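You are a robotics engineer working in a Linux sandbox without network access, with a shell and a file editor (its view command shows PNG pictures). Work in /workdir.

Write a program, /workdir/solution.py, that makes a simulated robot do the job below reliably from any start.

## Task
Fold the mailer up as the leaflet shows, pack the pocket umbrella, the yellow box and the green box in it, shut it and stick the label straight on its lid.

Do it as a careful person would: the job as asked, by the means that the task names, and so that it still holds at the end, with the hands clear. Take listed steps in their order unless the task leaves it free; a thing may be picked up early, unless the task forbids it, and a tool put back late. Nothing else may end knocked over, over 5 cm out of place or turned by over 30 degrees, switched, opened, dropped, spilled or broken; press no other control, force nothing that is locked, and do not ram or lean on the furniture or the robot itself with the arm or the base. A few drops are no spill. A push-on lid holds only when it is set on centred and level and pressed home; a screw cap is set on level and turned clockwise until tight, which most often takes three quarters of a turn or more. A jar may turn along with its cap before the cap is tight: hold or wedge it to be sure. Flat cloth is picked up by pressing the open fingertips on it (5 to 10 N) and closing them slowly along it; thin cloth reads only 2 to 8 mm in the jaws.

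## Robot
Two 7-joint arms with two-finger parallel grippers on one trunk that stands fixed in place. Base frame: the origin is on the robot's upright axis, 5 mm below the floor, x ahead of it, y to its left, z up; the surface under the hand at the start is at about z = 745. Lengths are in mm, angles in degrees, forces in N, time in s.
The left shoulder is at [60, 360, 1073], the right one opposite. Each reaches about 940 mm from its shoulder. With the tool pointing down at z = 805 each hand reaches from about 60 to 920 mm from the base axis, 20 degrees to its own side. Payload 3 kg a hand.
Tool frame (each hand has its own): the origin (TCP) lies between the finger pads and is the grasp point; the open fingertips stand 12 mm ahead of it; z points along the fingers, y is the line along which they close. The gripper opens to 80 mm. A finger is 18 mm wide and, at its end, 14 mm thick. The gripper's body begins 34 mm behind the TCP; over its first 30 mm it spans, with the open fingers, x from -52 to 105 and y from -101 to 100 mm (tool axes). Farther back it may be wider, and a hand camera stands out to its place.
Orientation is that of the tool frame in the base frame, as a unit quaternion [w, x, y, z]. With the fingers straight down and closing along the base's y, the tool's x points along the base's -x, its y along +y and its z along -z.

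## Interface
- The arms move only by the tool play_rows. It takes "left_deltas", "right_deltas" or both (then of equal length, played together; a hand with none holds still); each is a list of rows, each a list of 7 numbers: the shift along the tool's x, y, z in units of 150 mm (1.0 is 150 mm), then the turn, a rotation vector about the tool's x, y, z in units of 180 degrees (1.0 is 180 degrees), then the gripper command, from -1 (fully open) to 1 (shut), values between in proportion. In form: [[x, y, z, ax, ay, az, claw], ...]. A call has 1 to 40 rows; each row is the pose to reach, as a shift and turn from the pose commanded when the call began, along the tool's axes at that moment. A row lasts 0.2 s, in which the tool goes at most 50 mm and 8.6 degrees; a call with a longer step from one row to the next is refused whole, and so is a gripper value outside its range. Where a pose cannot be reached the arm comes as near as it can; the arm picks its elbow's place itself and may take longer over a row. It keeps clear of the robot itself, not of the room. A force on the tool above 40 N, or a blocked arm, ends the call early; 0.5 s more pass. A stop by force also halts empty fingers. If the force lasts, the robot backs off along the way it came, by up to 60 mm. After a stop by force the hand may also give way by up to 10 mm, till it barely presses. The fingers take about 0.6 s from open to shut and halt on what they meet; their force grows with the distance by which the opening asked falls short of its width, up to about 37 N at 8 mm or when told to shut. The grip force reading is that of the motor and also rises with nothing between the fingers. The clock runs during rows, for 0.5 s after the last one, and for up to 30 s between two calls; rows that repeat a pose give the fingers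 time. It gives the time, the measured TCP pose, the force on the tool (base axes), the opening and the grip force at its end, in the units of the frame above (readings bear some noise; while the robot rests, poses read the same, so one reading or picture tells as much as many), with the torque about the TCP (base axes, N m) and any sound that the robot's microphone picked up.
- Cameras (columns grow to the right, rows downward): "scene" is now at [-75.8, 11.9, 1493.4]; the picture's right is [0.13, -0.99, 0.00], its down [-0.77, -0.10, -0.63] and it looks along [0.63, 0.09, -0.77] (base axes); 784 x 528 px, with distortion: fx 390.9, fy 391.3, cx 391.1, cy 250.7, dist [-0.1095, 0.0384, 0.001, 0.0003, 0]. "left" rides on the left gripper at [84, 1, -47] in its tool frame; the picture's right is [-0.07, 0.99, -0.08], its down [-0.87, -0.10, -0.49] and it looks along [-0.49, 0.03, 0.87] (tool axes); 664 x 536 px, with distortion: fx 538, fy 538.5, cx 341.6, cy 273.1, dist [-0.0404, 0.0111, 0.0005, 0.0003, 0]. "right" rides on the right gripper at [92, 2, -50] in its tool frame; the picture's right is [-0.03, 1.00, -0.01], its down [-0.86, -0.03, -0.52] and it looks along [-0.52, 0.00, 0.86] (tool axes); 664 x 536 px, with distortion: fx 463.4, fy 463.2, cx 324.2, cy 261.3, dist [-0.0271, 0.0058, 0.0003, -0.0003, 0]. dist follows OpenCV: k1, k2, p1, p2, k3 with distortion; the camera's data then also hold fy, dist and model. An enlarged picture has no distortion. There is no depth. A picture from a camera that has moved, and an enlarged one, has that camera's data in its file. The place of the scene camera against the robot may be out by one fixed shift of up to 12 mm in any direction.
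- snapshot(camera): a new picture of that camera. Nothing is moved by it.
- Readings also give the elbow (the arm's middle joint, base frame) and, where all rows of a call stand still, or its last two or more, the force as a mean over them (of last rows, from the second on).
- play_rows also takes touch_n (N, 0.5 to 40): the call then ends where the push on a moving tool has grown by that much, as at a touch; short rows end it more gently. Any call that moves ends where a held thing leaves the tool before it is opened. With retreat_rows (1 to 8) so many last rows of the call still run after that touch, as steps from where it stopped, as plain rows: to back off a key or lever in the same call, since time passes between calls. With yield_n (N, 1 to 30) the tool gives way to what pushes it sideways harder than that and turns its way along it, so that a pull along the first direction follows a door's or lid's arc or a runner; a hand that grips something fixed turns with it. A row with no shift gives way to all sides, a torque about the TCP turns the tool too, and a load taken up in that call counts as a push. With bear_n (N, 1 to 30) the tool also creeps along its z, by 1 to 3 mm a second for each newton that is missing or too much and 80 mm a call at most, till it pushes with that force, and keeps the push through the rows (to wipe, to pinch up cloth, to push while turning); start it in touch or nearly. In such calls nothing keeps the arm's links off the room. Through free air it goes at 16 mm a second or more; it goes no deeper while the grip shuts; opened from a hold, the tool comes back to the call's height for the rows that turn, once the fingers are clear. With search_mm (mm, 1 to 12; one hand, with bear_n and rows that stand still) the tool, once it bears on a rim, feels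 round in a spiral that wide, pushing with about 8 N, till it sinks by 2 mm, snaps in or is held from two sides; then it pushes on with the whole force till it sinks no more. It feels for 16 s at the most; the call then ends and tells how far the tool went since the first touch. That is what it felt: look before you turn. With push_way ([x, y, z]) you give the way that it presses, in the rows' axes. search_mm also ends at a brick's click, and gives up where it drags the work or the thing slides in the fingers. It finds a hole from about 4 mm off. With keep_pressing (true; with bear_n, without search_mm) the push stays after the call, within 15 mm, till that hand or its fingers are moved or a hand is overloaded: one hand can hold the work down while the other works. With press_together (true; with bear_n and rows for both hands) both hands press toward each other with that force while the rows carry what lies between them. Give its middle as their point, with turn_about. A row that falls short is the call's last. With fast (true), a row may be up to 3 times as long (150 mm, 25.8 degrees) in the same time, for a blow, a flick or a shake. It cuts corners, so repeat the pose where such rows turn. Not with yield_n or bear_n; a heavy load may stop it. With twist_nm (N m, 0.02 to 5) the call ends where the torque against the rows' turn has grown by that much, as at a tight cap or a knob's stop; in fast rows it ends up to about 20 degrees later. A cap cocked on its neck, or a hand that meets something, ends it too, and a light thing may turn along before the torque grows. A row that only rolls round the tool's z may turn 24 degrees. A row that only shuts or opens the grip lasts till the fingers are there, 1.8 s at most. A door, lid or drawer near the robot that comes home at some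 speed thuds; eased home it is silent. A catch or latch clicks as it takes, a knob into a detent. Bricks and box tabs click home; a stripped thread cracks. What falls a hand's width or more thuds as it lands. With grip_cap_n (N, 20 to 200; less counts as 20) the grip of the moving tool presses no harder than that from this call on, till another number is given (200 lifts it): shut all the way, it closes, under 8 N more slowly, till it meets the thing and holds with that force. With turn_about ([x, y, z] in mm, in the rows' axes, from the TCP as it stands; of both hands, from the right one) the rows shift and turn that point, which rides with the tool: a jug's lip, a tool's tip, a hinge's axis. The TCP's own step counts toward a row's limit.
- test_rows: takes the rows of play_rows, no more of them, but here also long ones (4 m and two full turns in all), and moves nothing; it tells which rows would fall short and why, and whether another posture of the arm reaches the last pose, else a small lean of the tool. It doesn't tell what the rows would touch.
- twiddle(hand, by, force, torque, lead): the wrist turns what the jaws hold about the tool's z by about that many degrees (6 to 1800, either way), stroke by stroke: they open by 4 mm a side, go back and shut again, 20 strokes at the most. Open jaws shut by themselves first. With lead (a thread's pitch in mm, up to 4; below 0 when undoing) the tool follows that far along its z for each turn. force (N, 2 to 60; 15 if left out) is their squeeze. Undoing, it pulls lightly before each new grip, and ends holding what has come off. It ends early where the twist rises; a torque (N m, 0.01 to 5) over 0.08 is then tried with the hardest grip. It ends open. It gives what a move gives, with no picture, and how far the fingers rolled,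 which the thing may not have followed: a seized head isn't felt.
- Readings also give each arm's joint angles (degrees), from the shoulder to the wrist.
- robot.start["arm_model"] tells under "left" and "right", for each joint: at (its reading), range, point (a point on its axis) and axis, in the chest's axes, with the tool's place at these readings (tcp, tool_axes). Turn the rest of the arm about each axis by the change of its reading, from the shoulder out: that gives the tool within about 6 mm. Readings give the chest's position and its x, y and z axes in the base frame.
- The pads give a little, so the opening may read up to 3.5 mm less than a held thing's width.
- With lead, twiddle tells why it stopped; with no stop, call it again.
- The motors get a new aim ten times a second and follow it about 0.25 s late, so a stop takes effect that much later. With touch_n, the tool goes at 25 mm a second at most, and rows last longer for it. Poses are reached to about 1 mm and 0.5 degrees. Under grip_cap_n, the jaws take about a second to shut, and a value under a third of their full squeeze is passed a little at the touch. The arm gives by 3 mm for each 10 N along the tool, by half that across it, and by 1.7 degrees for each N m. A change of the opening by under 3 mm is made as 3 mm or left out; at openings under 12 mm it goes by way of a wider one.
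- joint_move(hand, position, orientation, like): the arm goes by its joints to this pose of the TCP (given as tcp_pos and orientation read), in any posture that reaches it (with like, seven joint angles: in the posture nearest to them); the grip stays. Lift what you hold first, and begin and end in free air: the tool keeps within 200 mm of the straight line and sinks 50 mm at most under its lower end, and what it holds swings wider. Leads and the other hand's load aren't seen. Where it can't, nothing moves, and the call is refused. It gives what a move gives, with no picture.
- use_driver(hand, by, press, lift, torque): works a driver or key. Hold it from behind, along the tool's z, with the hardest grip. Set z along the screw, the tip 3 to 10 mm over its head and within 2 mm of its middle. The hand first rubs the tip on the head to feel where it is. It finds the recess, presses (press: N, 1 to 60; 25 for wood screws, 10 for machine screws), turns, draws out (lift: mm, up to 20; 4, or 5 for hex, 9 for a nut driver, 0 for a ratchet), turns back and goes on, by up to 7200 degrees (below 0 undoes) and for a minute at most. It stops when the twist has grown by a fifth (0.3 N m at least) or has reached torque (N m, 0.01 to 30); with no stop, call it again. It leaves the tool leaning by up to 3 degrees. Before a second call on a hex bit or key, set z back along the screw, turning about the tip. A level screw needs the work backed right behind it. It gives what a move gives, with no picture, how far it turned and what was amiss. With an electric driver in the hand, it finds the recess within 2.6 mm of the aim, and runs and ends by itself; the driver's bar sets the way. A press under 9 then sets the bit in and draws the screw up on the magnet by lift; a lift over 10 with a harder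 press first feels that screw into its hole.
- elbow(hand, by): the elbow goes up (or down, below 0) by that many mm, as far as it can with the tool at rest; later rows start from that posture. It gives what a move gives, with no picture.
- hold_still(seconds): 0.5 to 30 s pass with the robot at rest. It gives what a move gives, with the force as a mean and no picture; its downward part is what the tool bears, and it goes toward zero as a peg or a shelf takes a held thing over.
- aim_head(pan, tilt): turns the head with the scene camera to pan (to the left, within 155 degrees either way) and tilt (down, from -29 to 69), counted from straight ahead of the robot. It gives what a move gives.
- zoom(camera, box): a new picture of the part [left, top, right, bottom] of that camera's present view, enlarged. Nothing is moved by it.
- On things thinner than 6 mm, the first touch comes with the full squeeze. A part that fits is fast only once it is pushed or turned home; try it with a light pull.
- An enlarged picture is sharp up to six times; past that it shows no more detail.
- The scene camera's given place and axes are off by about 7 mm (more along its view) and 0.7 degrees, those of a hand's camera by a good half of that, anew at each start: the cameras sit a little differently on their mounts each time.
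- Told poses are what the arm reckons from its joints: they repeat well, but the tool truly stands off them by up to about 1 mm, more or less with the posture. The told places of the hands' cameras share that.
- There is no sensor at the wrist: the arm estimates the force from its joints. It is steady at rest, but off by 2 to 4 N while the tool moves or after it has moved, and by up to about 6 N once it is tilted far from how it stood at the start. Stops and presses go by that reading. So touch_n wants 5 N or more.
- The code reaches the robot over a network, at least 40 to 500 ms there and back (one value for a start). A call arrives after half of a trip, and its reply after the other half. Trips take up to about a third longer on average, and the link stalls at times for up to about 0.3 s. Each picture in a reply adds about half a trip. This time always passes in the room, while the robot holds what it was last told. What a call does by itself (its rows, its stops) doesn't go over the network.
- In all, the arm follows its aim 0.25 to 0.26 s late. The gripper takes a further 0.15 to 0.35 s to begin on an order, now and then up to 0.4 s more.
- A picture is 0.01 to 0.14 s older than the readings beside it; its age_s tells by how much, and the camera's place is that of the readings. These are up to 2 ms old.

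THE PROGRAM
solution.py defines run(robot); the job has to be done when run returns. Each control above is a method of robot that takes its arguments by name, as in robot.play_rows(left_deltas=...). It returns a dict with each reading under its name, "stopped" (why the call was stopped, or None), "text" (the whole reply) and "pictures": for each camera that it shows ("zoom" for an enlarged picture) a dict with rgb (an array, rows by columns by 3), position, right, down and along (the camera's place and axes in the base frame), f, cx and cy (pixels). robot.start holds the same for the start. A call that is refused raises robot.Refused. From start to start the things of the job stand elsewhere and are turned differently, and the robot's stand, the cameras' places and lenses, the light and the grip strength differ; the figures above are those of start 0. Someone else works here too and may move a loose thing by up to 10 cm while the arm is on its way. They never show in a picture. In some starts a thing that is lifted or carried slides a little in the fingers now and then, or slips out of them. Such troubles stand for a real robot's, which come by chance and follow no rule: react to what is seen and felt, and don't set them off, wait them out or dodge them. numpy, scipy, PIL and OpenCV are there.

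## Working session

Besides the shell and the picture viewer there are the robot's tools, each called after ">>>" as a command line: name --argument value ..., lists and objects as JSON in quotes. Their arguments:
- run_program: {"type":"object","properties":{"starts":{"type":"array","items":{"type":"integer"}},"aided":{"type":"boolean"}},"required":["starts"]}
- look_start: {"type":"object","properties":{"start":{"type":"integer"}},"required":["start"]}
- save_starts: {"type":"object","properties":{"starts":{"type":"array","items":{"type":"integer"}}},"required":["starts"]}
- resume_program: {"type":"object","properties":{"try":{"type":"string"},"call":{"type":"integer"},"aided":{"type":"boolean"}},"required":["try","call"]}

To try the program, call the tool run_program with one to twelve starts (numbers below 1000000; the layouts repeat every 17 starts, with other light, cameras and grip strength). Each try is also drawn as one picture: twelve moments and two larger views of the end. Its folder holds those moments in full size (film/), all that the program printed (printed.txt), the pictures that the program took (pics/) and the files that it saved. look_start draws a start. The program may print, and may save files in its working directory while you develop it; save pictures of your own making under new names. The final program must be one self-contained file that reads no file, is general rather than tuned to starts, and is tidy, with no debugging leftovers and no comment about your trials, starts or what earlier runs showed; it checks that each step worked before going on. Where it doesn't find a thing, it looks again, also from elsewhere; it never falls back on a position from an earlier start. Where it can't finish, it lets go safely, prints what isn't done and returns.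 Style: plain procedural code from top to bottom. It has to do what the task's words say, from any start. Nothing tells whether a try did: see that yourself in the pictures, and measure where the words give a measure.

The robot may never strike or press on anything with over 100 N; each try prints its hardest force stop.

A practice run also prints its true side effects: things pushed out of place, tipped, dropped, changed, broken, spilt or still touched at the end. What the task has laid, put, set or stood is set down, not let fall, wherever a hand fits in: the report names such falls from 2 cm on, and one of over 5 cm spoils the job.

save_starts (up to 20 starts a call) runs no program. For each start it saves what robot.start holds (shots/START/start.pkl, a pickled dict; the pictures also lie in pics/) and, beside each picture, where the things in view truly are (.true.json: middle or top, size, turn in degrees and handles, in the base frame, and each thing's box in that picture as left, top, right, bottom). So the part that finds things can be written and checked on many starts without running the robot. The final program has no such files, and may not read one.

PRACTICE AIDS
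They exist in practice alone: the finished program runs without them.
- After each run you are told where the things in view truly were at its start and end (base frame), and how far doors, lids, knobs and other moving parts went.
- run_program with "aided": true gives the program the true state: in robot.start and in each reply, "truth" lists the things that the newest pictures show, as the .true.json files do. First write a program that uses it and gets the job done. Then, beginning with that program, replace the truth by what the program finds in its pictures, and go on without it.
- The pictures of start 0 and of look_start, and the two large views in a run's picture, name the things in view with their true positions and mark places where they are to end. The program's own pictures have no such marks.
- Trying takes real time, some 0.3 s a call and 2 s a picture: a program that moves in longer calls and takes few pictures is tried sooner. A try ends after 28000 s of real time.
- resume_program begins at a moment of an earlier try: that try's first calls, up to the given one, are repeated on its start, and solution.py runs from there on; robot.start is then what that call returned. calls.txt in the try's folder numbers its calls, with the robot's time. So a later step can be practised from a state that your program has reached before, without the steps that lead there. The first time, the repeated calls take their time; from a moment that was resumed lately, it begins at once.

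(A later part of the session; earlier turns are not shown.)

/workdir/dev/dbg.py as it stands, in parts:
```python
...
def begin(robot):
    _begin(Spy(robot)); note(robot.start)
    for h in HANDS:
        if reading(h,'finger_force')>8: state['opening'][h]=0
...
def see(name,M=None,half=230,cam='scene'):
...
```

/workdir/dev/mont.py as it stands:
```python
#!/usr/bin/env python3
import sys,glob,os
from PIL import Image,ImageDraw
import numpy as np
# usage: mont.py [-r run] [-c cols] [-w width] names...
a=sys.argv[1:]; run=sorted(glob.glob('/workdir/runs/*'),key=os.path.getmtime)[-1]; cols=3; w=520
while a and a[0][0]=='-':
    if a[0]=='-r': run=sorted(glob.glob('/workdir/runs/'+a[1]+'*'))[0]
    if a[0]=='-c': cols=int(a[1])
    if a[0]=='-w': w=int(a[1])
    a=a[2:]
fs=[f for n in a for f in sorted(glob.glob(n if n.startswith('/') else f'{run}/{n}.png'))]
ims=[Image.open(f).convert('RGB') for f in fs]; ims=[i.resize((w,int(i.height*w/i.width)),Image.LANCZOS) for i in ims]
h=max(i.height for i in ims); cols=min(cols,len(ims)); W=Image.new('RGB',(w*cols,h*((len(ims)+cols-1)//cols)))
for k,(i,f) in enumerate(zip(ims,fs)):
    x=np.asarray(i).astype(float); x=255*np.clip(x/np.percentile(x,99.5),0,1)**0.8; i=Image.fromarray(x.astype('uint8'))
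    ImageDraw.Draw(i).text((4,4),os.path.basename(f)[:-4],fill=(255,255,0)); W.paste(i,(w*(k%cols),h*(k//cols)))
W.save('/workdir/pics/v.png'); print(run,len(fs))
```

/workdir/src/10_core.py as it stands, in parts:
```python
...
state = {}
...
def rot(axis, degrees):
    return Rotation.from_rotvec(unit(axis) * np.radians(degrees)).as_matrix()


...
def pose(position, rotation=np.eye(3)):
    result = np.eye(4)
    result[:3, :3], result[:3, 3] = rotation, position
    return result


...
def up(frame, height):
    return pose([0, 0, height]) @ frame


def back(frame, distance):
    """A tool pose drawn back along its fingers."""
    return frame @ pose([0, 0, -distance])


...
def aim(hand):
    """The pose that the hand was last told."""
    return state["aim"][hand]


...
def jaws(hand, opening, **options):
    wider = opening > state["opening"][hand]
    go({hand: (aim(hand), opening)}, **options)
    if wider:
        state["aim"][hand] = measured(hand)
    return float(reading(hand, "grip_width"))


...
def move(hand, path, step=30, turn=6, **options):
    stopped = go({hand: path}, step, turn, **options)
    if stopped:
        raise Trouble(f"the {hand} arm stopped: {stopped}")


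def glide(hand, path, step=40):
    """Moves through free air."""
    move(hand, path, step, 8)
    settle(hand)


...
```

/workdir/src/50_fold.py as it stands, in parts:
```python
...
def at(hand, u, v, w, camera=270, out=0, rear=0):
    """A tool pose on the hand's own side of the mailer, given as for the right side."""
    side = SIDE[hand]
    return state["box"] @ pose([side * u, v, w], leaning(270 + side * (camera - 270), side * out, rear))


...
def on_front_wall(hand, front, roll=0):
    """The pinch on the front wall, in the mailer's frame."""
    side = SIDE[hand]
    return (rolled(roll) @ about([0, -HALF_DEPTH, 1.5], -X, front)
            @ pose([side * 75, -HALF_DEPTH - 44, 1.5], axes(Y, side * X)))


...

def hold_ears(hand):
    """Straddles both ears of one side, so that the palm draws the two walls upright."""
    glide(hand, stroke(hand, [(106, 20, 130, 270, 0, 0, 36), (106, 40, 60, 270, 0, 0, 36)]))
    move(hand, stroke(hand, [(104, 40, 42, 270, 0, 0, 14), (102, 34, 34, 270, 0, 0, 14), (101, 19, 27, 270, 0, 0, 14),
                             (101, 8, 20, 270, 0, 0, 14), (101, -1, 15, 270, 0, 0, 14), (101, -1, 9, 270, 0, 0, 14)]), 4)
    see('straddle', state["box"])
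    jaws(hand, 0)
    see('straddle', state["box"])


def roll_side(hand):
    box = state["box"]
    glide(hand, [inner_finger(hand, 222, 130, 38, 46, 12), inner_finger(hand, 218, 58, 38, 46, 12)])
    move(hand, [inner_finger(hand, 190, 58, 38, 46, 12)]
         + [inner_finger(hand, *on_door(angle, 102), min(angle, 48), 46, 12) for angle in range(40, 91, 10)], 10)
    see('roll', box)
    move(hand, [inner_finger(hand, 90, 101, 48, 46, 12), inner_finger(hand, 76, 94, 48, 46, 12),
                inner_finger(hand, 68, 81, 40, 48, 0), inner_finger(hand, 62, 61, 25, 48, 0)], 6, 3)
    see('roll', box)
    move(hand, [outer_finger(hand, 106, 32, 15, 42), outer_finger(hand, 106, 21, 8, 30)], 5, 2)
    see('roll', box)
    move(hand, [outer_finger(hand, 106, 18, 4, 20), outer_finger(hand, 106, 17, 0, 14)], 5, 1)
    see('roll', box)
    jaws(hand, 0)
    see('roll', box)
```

>>> resume_program --try "035_start14" --call 65 --aided true

```text
start 14: the program ran to its end; ended at 158 s after 20 calls; force stops 0; side effects: um box is still touched; um box front is still touched; um box left side is still touched; um box left back ear is still touched; picture: runs/036_start14/film.png
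truly, at the start (base frame, mm): mailer middle [429.0, -67.0, 748.0], turned -90.0 degrees; pocket umbrella middle [711.0, 260.0, 760.0], turned 83.0 degrees; mailer inside top [433.0, -67.0, 750.0], turned -90.0 degrees; yellow box middle [376.0, -401.0, 758.0], turned 104.0 degrees; green box middle [483.0, 343.0, 759.0], turned 50.0 degrees; label middle [503.0, -400.0, 822.0], turned -118.0 degrees; mailer right back ear middle [519.0, -194.0, 748.0], turned to 0.0 degrees (shut 90.0, open 0.0); label feeder middle [537.0, -418.0, 784.0], turned -118.0 degrees; mailer right inner wall middle [430.0, -264.0, 748.0], turned to 0.0 degrees (shut 90.0, open 0.0); mailer right wall top middle [430.0, -232.0, 748.0], turned to 0.0 degrees (shut 90.0, open 0.0); mailer right lid wing middle [610.0, -180.0, 748.0], turned to 0.0 degrees (shut 90.0, open 0.0); mailer right outer wall middle [430.0, -200.0, 748.0], turned to 0.0 degrees (shut 90.0, open 0.0); mailer back wall middle [520.0, -67.0, 748.0], turned to -0.0 degrees (shut 90.0, open 0.0); mailer right front ear middle [340.0, -195.0, 748.0], turned to -0.0 degrees (shut 90.0, open 0.0); mailer lid middle [609.0, -66.0, 748.0], turned to -0.0 degrees (shut 90.0, open 0.0); mailer left back ear middle [518.0, 60.0, 748.0], turned to 0.0 degrees (shut 90.0, open 0.0)
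truly, at the end (base frame, mm): mailer middle [442.0, 91.0, 748.0], turned -85.0 degrees; mailer inside top [446.0, 91.0, 750.0], turned -85.0 degrees; yellow box middle [376.0, -401.0, 758.0], turned 104.0 degrees; green box middle [485.0, 357.0, 759.0], turned 45.0 degrees; label middle [504.0, -401.0, 822.0], turned -118.0 degrees; mailer left front ear middle [400.0, 190.0, 775.0], turned to 84.9 degrees (shut 90.0, open 0.0); mailer left outer wall middle [431.0, 223.0, 748.0], turned to 0.0 degrees (shut 90.0, open 0.0); mailer right front ear middle [417.0, -12.0, 775.0], turned to 87.9 degrees (shut 90.0, open 0.0); mailer left back ear middle [471.0, 196.0, 779.0], turned to 84.6 degrees (shut 90.0, open 0.0); mailer left wall top middle [428.0, 255.0, 748.0], turned to 0.9 degrees (shut 90.0, open 0.0); mailer front wall middle [381.0, 86.0, 777.0], turned to 92.2 degrees (shut 90.0, open 0.0); mailer right outer wall middle [452.0, -37.0, 763.0], turned to 31.3 degrees (shut 90.0, open 0.0); mailer left inner wall middle [425.0, 287.0, 749.0], turned to 0.0 degrees (shut 90.0, open 0.0); mailer right wall top middle [455.0, -64.0, 780.0], turned to 1.2 degrees (shut 90.0, open 0.0); mailer right back ear middle [488.0, -8.0, 779.0], turned to 85.3 degrees (shut 90.0, open 0.0); mailer back wall middle [507.0, 96.0, 777.0], turned to 82.7 degrees (shut 90.0, open 0.0)
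truly, parts that move: mailer right back ear turns from 90 (shut) to 0 (open) degrees: 0 at the start, 0 to 85.3 on the way, 85.3 at the end; mailer right inner wall turns from 90 (shut) to 0 (open) degrees: 0 at the start, 0 to 1.3 on the way, 1.3 at the end; mailer right wall top turns from 90 (shut) to 0 (open) degrees: 0 at the start, 0 to 1.2 on the way, 1.2 at the end; mailer right lid wing turns from 90 (shut) to 0 (open) degrees: 0 at the start, 0 to 0 on the way, 0 at the end; mailer right outer wall turns from 90 (shut) to 0 (open) degrees: 0 at the start, 0 to 32.1 on the way, 31.3 at the end; mailer back wall turns from 90 (shut) to 0 (open) degrees: -0 at the start, -0 to 83.3 on the way, 82.7 at the end; mailer right front ear turns from 90 (shut) to 0 (open) degrees: -0 at the start, -0 to 87.9 on the way, 87.9 at the end; mailer lid turns from 90 (shut) to 0 (open) degrees: -0 at the start, -0 to -0 on the way, -0 at the end
```

```bash
cd /workdir; dev/lg
```

```text
/workdir/runs/036_start14
34 34 [-101.6   34.    34.2] [-0.8  0.4 -1.2]
#6 pic 01s b=51 f=92 beL=86 feL=85 feR=88 H1R=31 [([441.0, 91.0, 748.0], -85.0, 0)]
26 29 [-100.7   25.9   30.8] [ 0.4 -0.6  3.5]
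#8 pic 02s b=58 f=92 beL=86 feL=85 feR=88 H1R=31 [([442.0, 92.0, 748.0], -85.0, 0)]
20 25 [-100.7   19.6   27.7] [-0.9 -1.8  6.1]
#10 pic 03s b=65 f=92 beL=86 feL=85 feR=88 H1R=31 [([442.0, 92.0, 748.0], -85.0, 0)]
16 21 [-100.5   15.3   24.7] [-0.4 -2.9  9.4]
#12 pic 04s b=70 f=92 beL=86 feL=85 feR=88 H1R=31 [([442.0, 91.0, 748.0], -85.0, 0)]
14 17 [-100.4   13.    21. ] [-1.1 -5.8 12. ]
#14 pic 05s b=75 f=92 beL=85 feL=85 feR=88 H1R=31 [([444.0, 91.0, 748.0], -86.0, 0)]
9 15 [-101.1    8.6   17. ] [-1.2 -3.   6.7]
#16 pic 06s b=81 f=92 beL=84 feL=85 feR=88 H1R=31 [([444.0, 91.0, 748.0], -86.0, 0)]
4 14 [-101.2    4.5   15. ] [-0.7  2.5  2. ]
#18 pic 07s b=83 f=92 beL=84 feL=85 feR=88 H1R=31 [([443.0, 90.0, 748.0], -86.0, 0)]
0 13 [-101.2    0.9   14.7] [-0.8  2.5  4.1]
#20 pic 08s b=83 f=92 beL=85 feL=85 feR=88 H1R=31 [([442.0, 91.0, 748.0], -85.0, 0)]
```

```bash
cd /workdir; python3 - <<'E'
s=open('src/50_fold.py').read()
a=s.index('def hold_ears'); b=s.index('def roll_side')
s=s[:a]+'''def hold_ears(hand):
    """Lays the palm on both ears of one side and presses them down, which draws the two walls upright."""
    press = [back(at(hand, 157, v, w + 9.5, 270, -10), -34) for v, w in
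             ((54, 80), (54, 69), (45, 65), (35, 62), (27, 59), (20, 55.5), (12.5, 51), (6, 46), (0, 40), (0, 34))]
    glide(hand, [(up(press[0], 50), 0), press[0]], 15)
    move(hand, press, 4)
    see('straddle', state["box"])


'''+s[b:]
open('src/50_fold.py','w').write(s)
E
cat > dev/e16.py <<'E'
def run(robot):
    begin(robot)
    state['box']=M=pose([440,90,747],rot(Z,-85))
    move('right',M@on_front_wall('right',92)); glide('left',up(aim('left'),50))
    hold_ears('left')
    jaws('right',24); glide('right',[up(aim('right'),80),at('right',230,-30,160,290,25)]); see('free',M)
    roll_side('right'); jaws('right',30); see('done',M)
E
dev/mk e16
```

```text
(no output)
```

>>> resume_program --try "035_start14" --call 65 --aided true

```text
start 14: the program ran to its end; ended at 174 s after 18 calls; force stops 0; side effects: um box right side is still touched; um box right inner is still touched; um box left front ear is still touched; picture: runs/037_start14/film.png
truly, at the start (base frame, mm): mailer middle [429.0, -67.0, 748.0], turned -90.0 degrees; pocket umbrella middle [711.0, 260.0, 760.0], turned 83.0 degrees; mailer inside top [433.0, -67.0, 750.0], turned -90.0 degrees; yellow box middle [376.0, -401.0, 758.0], turned 104.0 degrees; green box middle [483.0, 343.0, 759.0], turned 50.0 degrees; label middle [503.0, -400.0, 822.0], turned -118.0 degrees; mailer right back ear middle [519.0, -194.0, 748.0], turned to 0.0 degrees (shut 90.0, open 0.0); label feeder middle [537.0, -418.0, 784.0], turned -118.0 degrees; mailer right inner wall middle [430.0, -264.0, 748.0], turned to 0.0 degrees (shut 90.0, open 0.0); mailer right wall top middle [430.0, -232.0, 748.0], turned to 0.0 degrees (shut 90.0, open 0.0); mailer right lid wing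 middle [610.0, -180.0, 748.0], turned to 0.0 degrees (shut 90.0, open 0.0); mailer right outer wall middle [430.0, -200.0, 748.0], turned to 0.0 degrees (shut 90.0, open 0.0); mailer back wall middle [520.0, -67.0, 748.0], turned to -0.0 degrees (shut 90.0, open 0.0); mailer right front ear middle [340.0, -195.0, 748.0], turned to -0.0 degrees (shut 90.0, open 0.0); mailer lid middle [609.0, -66.0, 748.0], turned to -0.0 degrees (shut 90.0, open 0.0); mailer left back ear middle [518.0, 60.0, 748.0], turned to 0.0 degrees (shut 90.0, open 0.0)
truly, at the end (base frame, mm): mailer middle [441.0, 88.0, 748.0], turned -85.0 degrees; pocket umbrella middle [711.0, 260.0, 760.0], turned 83.0 degrees; mailer inside top [445.0, 88.0, 750.0], turned -85.0 degrees; yellow box middle [376.0, -401.0, 758.0], turned 104.0 degrees; mailer right outer wall middle [451.0, -15.0, 777.0], turned to 90.4 degrees (shut 90.0, open 0.0); mailer right inner wall middle [450.0, -5.0, 783.0], turned to 124.4 degrees (shut 90.0, open 0.0); mailer left wall top middle [426.0, 252.0, 749.0], turned to 0.9 degrees (shut 90.0, open 0.0); mailer right front ear middle [415.0, -15.0, 777.0], turned to 90.0 degrees (shut 90.0, open 0.0); mailer right wall top middle [450.0, -12.0, 809.0], turned to 47.0 degrees (shut 90.0, open 0.0); mailer left outer wall middle [429.0, 220.0, 748.0], turned to 0.3 degrees (shut 90.0, open 0.0); mailer left inner wall middle [423.0, 284.0, 749.0], turned to 0.0 degrees (shut 90.0, open 0.0); mailer left back ear middle [465.0, 194.0, 776.0], turned to 83.6 degrees (shut 90.0, open 0.0); mailer left front ear middle [396.0, 187.0, 777.0], turned to 83.1 degrees (shut 90.0, open 0.0); mailer front wall middle [379.0, 82.0, 777.0], turned to 88.1 degrees (shut 90.0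, open 0.0); mailer back wall middle [502.0, 94.0, 777.0], turned to 90.7 degrees (shut 90.0, open 0.0); mailer left lid wing middle [492.0, 207.0, 868.0], turned to -1.4 degrees (shut 90.0, open 0.0)
truly, parts that move: mailer right back ear turns from 90 (shut) to 0 (open) degrees: 0 at the start, 0 to 90 on the way, 90 at the end; mailer right inner wall turns from 90 (shut) to 0 (open) degrees: 0 at the start, 0 to 124.4 on the way, 124.4 at the end; mailer right wall top turns from 90 (shut) to 0 (open) degrees: 0 at the start, 0 to 47.2 on the way, 47 at the end; mailer right lid wing turns from 90 (shut) to 0 (open) degrees: 0 at the start, -3.7 to 0.2 on the way, -3.6 at the end; mailer right outer wall turns from 90 (shut) to 0 (open) degrees: 0 at the start, 0 to 90.4 on the way, 90.4 at the end; mailer back wall turns from 90 (shut) to 0 (open) degrees: -0 at the start, -0 to 92.2 on the way, 90.7 at the end; mailer right front ear turns from 90 (shut) to 0 (open) degrees: -0 at the start, -0 to 90 on the way, 90 at the end; mailer lid turns from 90 (shut) to 0 (open) degrees: -0 at the start, -0 to -0 on the way, -0 at the end
```

```bash
cd /workdir; dev/lg; dev/mont.py -c 4 -w 390 '[0-9]*'
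```

```text
/workdir/runs/037_start14
 #2 run r e[0.5 0.2] F[1 0 1] g2.8  
 #3 run l e[0.4 0.2] F[ 0  1 -2] g35.8  
 #4 hold_ears l e[0.8 0.2] F[2 0 0] g0.0  
 #5 hold_ears l e[9.9 2.2] F[ 0  0 22] g0.0  
#7 pic 01straddle f=91 beL=84 feL=86 feR=87 H1R=31 [([440.0, 91.0, 748.0], -85.0, 0)]
 #8 run r e[0.9 0.3] F[ 0 -1 -1] g23.8  
 #9 run r e[0.9 0.3] F[-2  0 -2] g23.8  
#10 pic 02free b=92 f=91 beL=84 feL=85 [([440.0, 91.0, 748.0], -85.0, 0)]
 #11 roll_side r e[0.6 0.2] F[-1 -4 -1] g46.1  
 #12 roll_side r e[0.4 0.3] F[ 0 -4 -1] g46.0  
#13 pic 03roll beL=84 feL=85 beR=89 feR=89 H3R=7 wR=-4 H1R=84 H2R=7 [([440.0, 91.0, 749.0], -85.0, 0)]
 #14 roll_side r e[1.3 0.3] F[ 1 -3  1] g48.7  
#15 pic 04roll b=92 f=91 beL=84 feL=86 feR=90 H3R=60 H1R=90 H2R=36 [([440.0, 91.0, 748.0], -85.0, 0)]
 #16 roll_side r e[0.8 0.1] F[0 0 1] g29.8  
#17 pic 05roll b=92 f=91 beL=84 feL=85 feR=90 H3R=117 H1R=90 H2R=36 [([440.0, 91.0, 748.0], -85.0, 0)]
 #18 roll_side r e[1.6 0.4] F[ 0 -2  0] g14.6[ 75  31 -28 130  36  24  12] stopped in row 9 (right hand): the held thing left the tool; the commanded pose  
EXC Trouble('the right arm stopped: stopped in row 9 (right hand): the held thing left the tool; the commanded pose is now the measured one') [('run', 412), ('roll_side', 341), ('move', 192)]
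/workdir/runs/037_start14 5
```

View /workdir/pics/v.png

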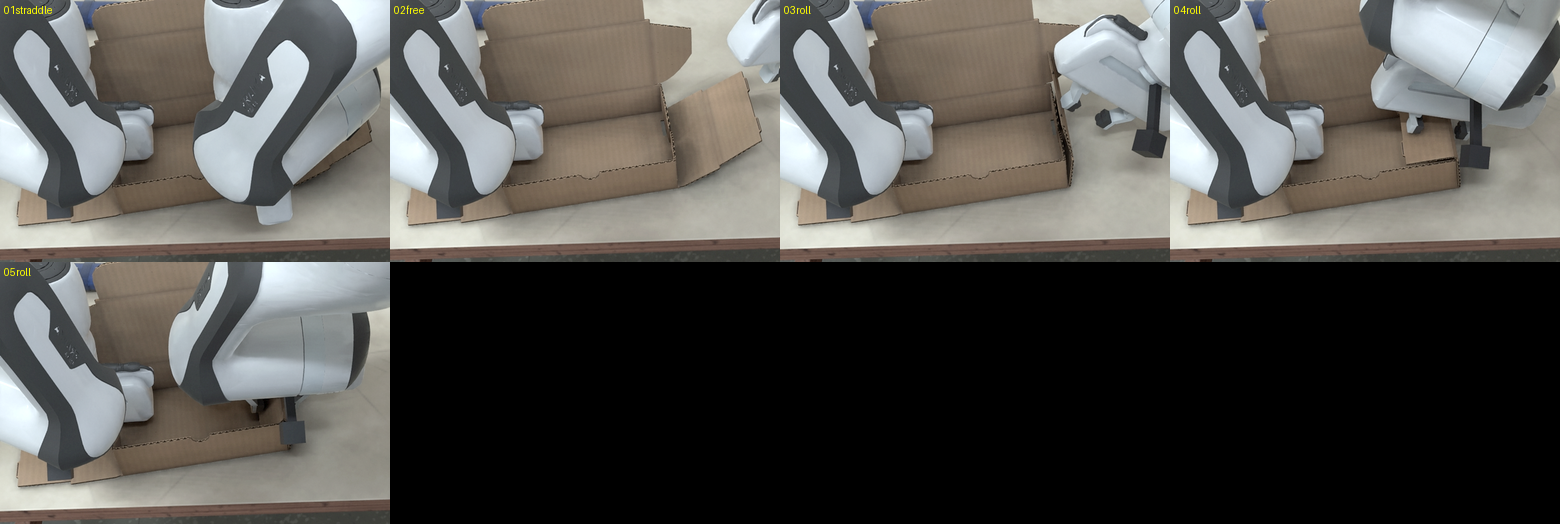

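```bash
cd /workdir && ls && ls dev src && cat src/10_core.py
```

```text
__pycache__
dev
pics
runs
shots
solution.py
src
start0
dev:
be-1.npz
be1.npz
dbg.py
e1.py
e10.py
e11.py
e12.py
e13.py
e14.py
e15.py
e16.py
e2.py
e3.py
e4.py
e5.py
e6.py
e7.py
e8.py
e9.py
geo.py
lay.py
lg
lib0.py
log.txt
mk
mont.py
o1
o2
rect.py
t1.py
t2.py
t3.py
t4.py
t5.py
t6.py
t7.py
t8.py

src:
10_core.py
50_fold.py
import cv2
import numpy as np
from numpy.linalg import inv, norm
from scipy.optimize import least_squares
from scipy.spatial.transform import Rotation

X, Y, Z = np.eye(3)
HANDS = ("left", "right")
SIDE = {"left": -1, "right": 1}
OTHER = {"left": "right", "right": "left"}

state = {}


class Trouble(Exception):
    """A step did not work."""


# ---------------------------------------------------------------- poses

def sin(degrees):
    return np.sin(np.radians(degrees))


def cos(degrees):
    return np.cos(np.radians(degrees))


def wrap(degrees, period=360):
    return (degrees + period / 2) % period - period / 2


def unit(vector):
    return np.asarray(vector, float) / norm(vector)


def heading(vector):
    return np.degrees(np.arctan2(vector[1], vector[0]))


def rot(axis, degrees):
    return Rotation.from_rotvec(unit(axis) * np.radians(degrees)).as_matrix()


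def axes(z, x):
    """The rotation with this z axis and the x axis nearest to x."""
    z = unit(z)
    x = unit(x - z * np.dot(x, z))
    return np.column_stack([x, np.cross(z, x), z])


def pose(position, rotation=np.eye(3)):
    result = np.eye(4)
    result[:3, :3], result[:3, 3] = rotation, position
    return result


def about(point, axis, degrees):
    """The motion that turns about a line."""
    turn = rot(axis, degrees)
    return pose(point - turn @ point, turn)


def carry(frame, points):
    return np.asarray(points, float) @ frame[:3, :3].T + frame[:3, 3]


def up(frame, height):
    return pose([0, 0, height]) @ frame


def back(frame, distance):
    """A tool pose drawn back along its fingers."""
    return frame @ pose([0, 0, -distance])


def tip(rotation, place, y=0, x=0, z=12):
    """The tool pose that puts the tool's point (x, y, z) at a place."""
    return pose(place - rotation @ [x, y, z], rotation)


def between(first, second, part):
    turn = Rotation.from_matrix(first[:3, :3].T @ second[:3, :3]).as_rotvec()
    return pose(first[:3, 3] * (1 - part) + second[:3, 3] * part,
                first[:3, :3] @ Rotation.from_rotvec(turn * part).as_matrix())


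def gap(first, second):
    """Distance and angle between two poses."""
    turn = Rotation.from_matrix(first[:3, :3].T @ second[:3, :3])
    return np.array([norm(first[:3, 3] - second[:3, 3]), np.degrees(turn.magnitude())])


# ---------------------------------------------------------------- moving the arms

def reading(hand, name):
    return np.array(state["readings"][f"{hand}_{name}"], float)


def measured(hand):
    w, x, y, z = reading(hand, "orientation")
    return pose(reading(hand, "tcp_pos"), Rotation.from_quat([x, y, z, w]).as_matrix())


def aim(hand):
    """The pose that the hand was last told."""
    return state["aim"][hand]


def begin(robot):
    state.update(robot=robot, readings=robot.hold_still(seconds=0.5))
    state["aim"] = {hand: measured(hand) for hand in HANDS}
    state["opening"] = {hand: float(reading(hand, "grip_width")) for hand in HANDS}


def spread_rows(paths, step, turn):
    """Cuts the hands' waypoints into rows of (pose, opening) that keep in step."""
    rows = {hand: [(aim(hand), state["opening"][hand])] for hand in paths}
    for index in range(max(map(len, paths.values()))):
        legs = {}
        for hand, path in paths.items():
            goal = path[min(index, len(path) - 1)]
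            legs[hand] = rows[hand][-1] + (goal if isinstance(goal, tuple) else (goal, rows[hand][-1][1]))
        count = int(max(max(gap(leg[0], leg[2]) / [step, turn]) for leg in legs.values()) * 0.999) + 1
        for hand, (start, was, goal, opening) in legs.items():
            rows[hand] += [(between(start, goal, part), was + (opening - was) * part)
                           for part in np.arange(1, count + 1) / count]
    return {hand: found[1:] + found[-1:] for hand, found in rows.items()}


def go(paths, step=30, turn=6, **options):
    """Moves hands through waypoints: poses or (pose, opening). Returns why it stopped, or None."""
    paths = {hand: path if isinstance(path, list) else [path] for hand, path in paths.items()}
    rows = spread_rows(paths, step, turn)
    for first in range(0, len(next(iter(rows.values()))), 40):
        deltas = {}
        for hand in rows:
            part = [(inv(aim(hand)) @ goal, opening) for goal, opening in rows[hand][first:first + 40]]
            deltas[hand + "_deltas"] = [
                np.r_[move[:3, 3] / 150, Rotation.from_matrix(move[:3, :3]).as_rotvec() / np.pi,
                      np.clip(1 - opening / 40, -1, 1)].tolist() for move, opening in part]
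        state["readings"] = state["robot"].play_rows(**deltas, **options)
        for hand in rows:
            state["aim"][hand], state["opening"][hand] = rows[hand][first:first + 40][-1]
        stopped = state["readings"]["stopped"]
        if stopped:
            state["aim"] = {hand: measured(hand) for hand in HANDS}
            return stopped
        for hand in rows:
            slack = [5 + 0.5 * norm(reading(hand, "wrist_force")), 4 + 2 * norm(reading(hand, "wrist_torque"))]
            if any(gap(aim(hand), measured(hand)) > slack):
                state["readings"] = state["robot"].hold_still(seconds=0.5)
            if any(gap(aim(hand), measured(hand)) > slack):
                state["aim"][hand] = measured(hand)
                return "out of reach"
    return None


def jaws(hand, opening, **options):
    wider = opening > state["opening"][hand]
    go({hand: (aim(hand), opening)}, **options)
    if wider:
        state["aim"][hand] = measured(hand)
    return float(reading(hand, "grip_width"))


def swing(hand, goal, like):
    """Takes the arm to a pose by its joints, in the posture nearest to the given one."""
    x, y, z, w = Rotation.from_matrix(goal[:3, :3]).as_quat().tolist()
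    state["readings"] = state["robot"].joint_move(
        hand=hand, position=goal[:3, 3].tolist(), orientation=[w, x, y, z], like=[float(angle) for angle in like])
    state["aim"][hand] = measured(hand)


def bear(hand, force):
    """Presses straight down with this force."""
    for attempt in range(4):
        error = reading(hand, "wrist_force") - [0, 0, force]
        if attempt and max(abs(error)) < 3:
            break
        go({hand: pose(np.clip(error * [0.25, 0.25, 0.3], -6, 6)) @ aim(hand)}, step=2)


def settle(hand):
    """A free hand stands where it was told to."""
    state["aim"][hand] = measured(hand)


def move(hand, path, step=30, turn=6, **options):
    stopped = go({hand: path}, step, turn, **options)
    if stopped:
        raise Trouble(f"the {hand} arm stopped: {stopped}")


def glide(hand, path, step=40):
    """Moves through free air."""
    move(hand, path, step, 8)
    settle(hand)


def leaning(camera, along_x=0, along_y=0):
    """Fingers down, the hand camera toward a heading, the wrist leant toward x and y."""
    lean = np.hypot(along_x, along_y)
    upright = axes(-Z, [cos(camera), sin(camera), 0])
    return rot([-along_y, along_x, 0], lean) @ upright if lean else upright
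```

```bash
cd /workdir && cat src/50_fold.py && cat dev/dbg.py && cat dev/e16.py && cat dev/mk dev/lg
```

```text
# ---------------------------------------------------------------- folding the tray

HALF_DEPTH, HALF_WIDTH, WALL = 61.6, 103.3, 58.0


def at(hand, u, v, w, camera=270, out=0, rear=0):
    """A tool pose on the hand's own side of the mailer, given as for the right side."""
    side = SIDE[hand]
    return state["box"] @ pose([side * u, v, w], leaning(270 + side * (camera - 270), side * out, rear))


def stroke(hand, keys):
    """Waypoints from rows of u, v, w, camera, out, rear, opening."""
    return [(at(hand, *key[:6]), key[6]) for key in keys]


def rolled(angle):
    """The bottom panel turned up about the back crease."""
    return about([0, HALF_DEPTH, 1.5], -X, angle)


def on_front_wall(hand, front, roll=0):
    """The pinch on the front wall, in the mailer's frame."""
    side = SIDE[hand]
    return (rolled(roll) @ about([0, -HALF_DEPTH, 1.5], -X, front)
            @ pose([side * 75, -HALF_DEPTH - 44, 1.5], axes(Y, side * X)))


def raise_walls():
    box = state["box"]
    ramp = rot(-X, 50) @ axes(Y, -X)
    under = [box @ tip(ramp, carry(rolled(angle), [-75, -120.3, 0]), -20, 0, -6) for angle in range(0, 46, 5)]
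    holding = [box @ tip(leaning(270, 0, 35), [45, 102, w], 0, -8) for w in (80, 20, -2)]
    forward = box[:3, 1]
    go({"left": [(pose(60 * Z - 50 * forward) @ under[0], 40), pose(-25 * forward) @ under[0]],
        "right": [(holding[0], 80), holding[1]]})
    settle("left")
    settle("right")
    move("right", holding[2], 4)
    bear("right", 14)
    move("left", under, 10)
    move("left", (box @ on_front_wall("left", 0, 50), 10), 6)
    jaws("left", 0)
    move("left", [box @ on_front_wall("left", 0, angle) for angle in range(55, 76, 5)], 15)
    see('roll', box)
    glide("right", [back(aim("right"), 50), at("right", 230, 120, 130, 270, 15, 20), at("right", 300, 60, 150, 240, 25)])
    move("left", [box @ on_front_wall("left", 0, angle) for angle in range(80, 126, 5)], 15)
    see('roll', box)
    move("left", [box @ on_front_wall("left", max(0, 55 - angle), angle) for angle in range(120, -1, -5)], 20)
    move("left", [box @ on_front_wall("left", angle) for angle in range(60, 91, 5)])


BACK_EAR = [(150, 66, 26, 180, 42, 5, 80), (153, 56, 28, 180, 42, 5, 64), (154, 30, 41, 183, 39, 1, 59),
            (141, 14, 48, 187, 37, -4, 55), (119, 9, 52, 190, 34, -8, 50), (107, 23, 53, 218, 22, -7, 36),
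            (89, 44, 52, 245, 9, -6, 22), (75, 58, 49, 265, 0, -5, 14)]
FRONT_EAR = [(140, -128), (146, -94), (137, -71), (112, -57), (89, -57), (75, -64), (64, -75)]


def fold_ears(hand):
    sweep = stroke(hand, BACK_EAR)
    glide(hand, [(at(hand, 250, 66, 110, 180, 42, 5), 80), at(hand, 200, 66, 34, 180, 42, 5)])
    move(hand, sweep[:1], 12)
    move(hand, sweep[1:5], 10)
    move(hand, sweep[5:], 10)
    glide(hand, stroke(hand, [(70, 30, 75, 265, 0, -5, 14), (100, 0, 120, 280, 0, 0, 14), (140, -128, 100, 350, 0, 0, 60)]))
    move(hand, [at(hand, u, v, 44, 350) for u, v in FRONT_EAR], 12)
    glide(hand, [at(hand, 66, -62, 100, 350), at(hand, 150, -62, 130, 330)])


def tilt_up(holder, angle):
    """The holder's motion that tips the mailer up about the bottom edge on its own side."""
    side = SIDE[holder]
    return state["box"] @ about([side * HALF_WIDTH, 0, 0], side * Y, angle) @ inv(state["box"])


def outer_finger(hand, u, w, lean, opening):
    """The waypoint that puts the front edge of the outer finger's pad at (u, w)."""
    half = opening / 2
    return at(hand, u - half * cos(lean) + 12 * sin(lean), -10, w + half * sin(lean) + 12 * cos(lean), 270, lean), opening


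def inner_finger(hand, u, w, lean, opening, thickness=0):
    """The waypoint that puts a front edge of the inner finger at (u, w)."""
    span = opening + thickness
    return outer_finger(hand, u + span * cos(lean), w - span * sin(lean), lean, opening)


def on_door(angle, radius):
    return HALF_WIDTH + radius * cos(angle) + 1.5 * sin(angle), 1.5 + radius * sin(angle) - 1.5 * cos(angle)


def crease_door(hand):
    holder = OTHER[hand]
    level = aim(holder)
    glide(hand, [outer_finger(hand, 255, 90, 45, 80), outer_finger(hand, 250, 20, 45, 80)])
    move(holder, tilt_up(holder, 8) @ level, 10, 2)
    move(hand, outer_finger(hand, 208, 20, 45, 80), 10)
    move(holder, level, 10, 2)
    move(hand, [outer_finger(hand, *on_door(angle, 104), 45, 80) for angle in range(15, 81, 8)], 12)
    glide(hand, [outer_finger(hand, *on_door(angle, radius), 45, 80) for angle, radius in ((60, 104), (40, 104), (15, 150))])


def take_front_wall(hand):
    """Takes the front wall over from the other hand."""
    other = OTHER[hand]
    grasp = state["box"] @ on_front_wall(hand, 90)
    glide(hand, [at(hand, 240, -30, 160, 290, 25), (at(hand, 85, -HALF_DEPTH, 110, 360), 24)])
    move(hand, [up(grasp, 35), grasp], 15)
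    jaws(hand, 0)
    jaws(other, 24)
    glide(other, [up(aim(other), 70), at(other, 200, -40, 140, 290, 20)])


def hold_ears(hand):
    """Lays the palm on both ears of one side and presses them down, which draws the two walls upright."""
    press = [back(at(hand, 157, v, w + 9.5, 270, -10), -34) for v, w in
             ((54, 80), (54, 69), (45, 65), (35, 62), (27, 59), (20, 55.5), (12.5, 51), (6, 46), (0, 40), (0, 34))]
    glide(hand, [(up(press[0], 50), 0), press[0]], 15)
    move(hand, press, 4)
    see('straddle', state["box"])


def roll_side(hand):
    box = state["box"]
    glide(hand, [inner_finger(hand, 222, 130, 38, 46, 12), inner_finger(hand, 218, 58, 38, 46, 12)])
    move(hand, [inner_finger(hand, 190, 58, 38, 46, 12)]
         + [inner_finger(hand, *on_door(angle, 102), min(angle, 48), 46, 12) for angle in range(40, 91, 10)], 10)
    see('roll', box)
    move(hand, [inner_finger(hand, 90, 101, 48, 46, 12), inner_finger(hand, 76, 94, 48, 46, 12),
                inner_finger(hand, 68, 81, 40, 48, 0), inner_finger(hand, 62, 61, 25, 48, 0)], 6, 3)
    see('roll', box)
    move(hand, [outer_finger(hand, 106, 32, 15, 42), outer_finger(hand, 106, 21, 8, 30)], 5, 2)
    see('roll', box)
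    move(hand, [outer_finger(hand, 106, 18, 4, 20), outer_finger(hand, 106, 17, 0, 14)], 5, 1)
    see('roll', box)
    jaws(hand, 0)
    see('roll', box)

# ======== debug
import pickle, sys
from PIL import Image
LOG=open('log.txt','w')
def log(*a): LOG.write(' '.join(map(str,a))+'\n'); LOG.flush()
np.set_printoptions(precision=1,suppress=True,linewidth=200)
TRUTH={}; DBG={'n':0,'verbose':True,'k':0}
class Spy:
    def __init__(s,r): s.r=r; s.start=r.start; s.Refused=r.Refused
    def __getattr__(s,n):
        def f(**k):
            DBG['n']+=1; r=getattr(s.r,n)(**k); note(r); return r
        return f
def note(r):
    for t in r.get('truth') or []: TRUTH[t['name']]=t
_begin=begin
def begin(robot):
    _begin(Spy(robot)); note(robot.start)
    for h in HANDS:
        if reading(h,'finger_force')>8: state['opening'][h]=0
_go=go
def go(paths,*a,**k):
    goal={h:(p[-1] if isinstance(p,list) else p) for h,p in paths.items()}; goal={h:(g[0] if isinstance(g,tuple) else g) for h,g in goal.items()}
    s=_go(paths,*a,**k); r=state['readings']; f=sys._getframe(1)
    while f.f_code.co_name in('move','glide','jaws'): f=f.f_back
    extra=[l[:150] for l in r['text'].split('\n') if not l.startswith(('time_s','left_','right_','left joints','right joints','chest','head','stop'))]
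    if (DBG['verbose'] and f.f_code.co_name not in('bear',)) or extra or (s and 'touch_n' not in k):
        log(f" #{DBG['n']} {f.f_code.co_name}",*[f"{h[0]} e{gap(measured(h),goal[h])} F{np.round(reading(h,'wrist_force')).astype(int)} g{r[h+'_grip_width']}"+(str(reading(h,'joint angles').astype(int)) if s else '') for h in paths],(s or '')[:80],extra or '')
    return s
def _proj(c,P):
    P=np.asarray(P,float)-c['position']; z=P@c['along']; x=P@c['right']/z; y=P@c['down']/z
    if c.get('dist') is not None:
        k1,k2,p1,p2,k3=c['dist']; r2=x*x+y*y; g=1+r2*(k1+r2*(k2+r2*k3)); x,y=x*g,y*g
    return np.array([c['cx']+c['f']*x,c['cy']+c['f']*y])
SHORT={'front wall':'f','back wall':'b','lid':'lid','tuck flap':'flap','front ear':'fe','back ear':'be','outer wall':'H1','wall top':'H2','inner wall':'H3','lid wing':'w'}
def short(n):
    n=n[7:]
    for s in('left ','right '):
        if n.startswith(s): return SHORT.get(n[len(s):],n)+s[0].upper()
    return SHORT.get(n,n)
def see(name,M=None,half=230,cam='scene'):
    R=state['robot']
    if cam=='scene':
        if 'scene' not in DBG: DBG['scene']=R.snapshot(camera='scene')['pictures']['scene']
        c=DBG['scene']; P=M[:3,3]+[0,0,60]; p=_proj(c,P); w=half*c['f']/((P-c['position'])@c['along'])
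        r=R.zoom(camera='scene',box=[int(b) for b in(max(0,p[0]-w),max(0,p[1]-w*.67),min(783,p[0]+w),min(527,p[1]+w*.67))])
    else: r=R.snapshot(camera=cam)
    c=list(r['pictures'].values())[0]; DBG['k']+=1; name='%02d%s'%(DBG['k'],name); T=r.get('truth') or []
    log(f"#{DBG['n']} pic",name,' '.join(f"{short(t['name'])}={t['now']:.0f}" for t in sorted(T,key=lambda t:t['name']) if 'now' in t and abs(t['now'])>1.5),[(t['centre'],t['yaw'],t['tilt']) for t in T if t['name']=='mailer'])
    Image.fromarray(c['rgb']).save(name+'.png'); pickle.dump((c,state['readings'],T),open(name+'.pkl','wb'))
def true_box():
    t=TRUTH['mailer']; return pose([*t['centre'][:2],t['foot_top_z'][0]],rot(Z,t['yaw']))
def ang(n): return TRUTH['mailer '+n]['now']
# ======== experiment
def guard(f):
    def run(robot):
        try: f(robot)
        except Exception as e:
            import traceback; log('EXC',repr(e)[:300],[(t.name,t.lineno) for t in traceback.extract_tb(e.__traceback__)[1:]])
    return run
def run(robot):
    begin(robot)
    state['box']=M=pose([440,90,747],rot(Z,-85))
    move('right',M@on_front_wall('right',92)); glide('left',up(aim('left'),50))
    hold_ears('left')
    jaws('right',24); glide('right',[up(aim('right'),80),at('right',230,-30,160,290,25)]); see('free',M)
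    roll_side('right'); jaws('right',30); see('done',M)
#!/bin/bash
cd /workdir; cat src/*.py dev/dbg.py dev/$1.py > solution.py; echo "run=guard(run)" >> solution.py; python3 -m py_compile solution.py
#!/bin/bash
d=$(ls -dt /workdir/runs/* | head -1); [ -n "$1" ] && d=$(ls -d /workdir/runs/$1*); echo $d; cut -c1-260 $d/log.txt
```

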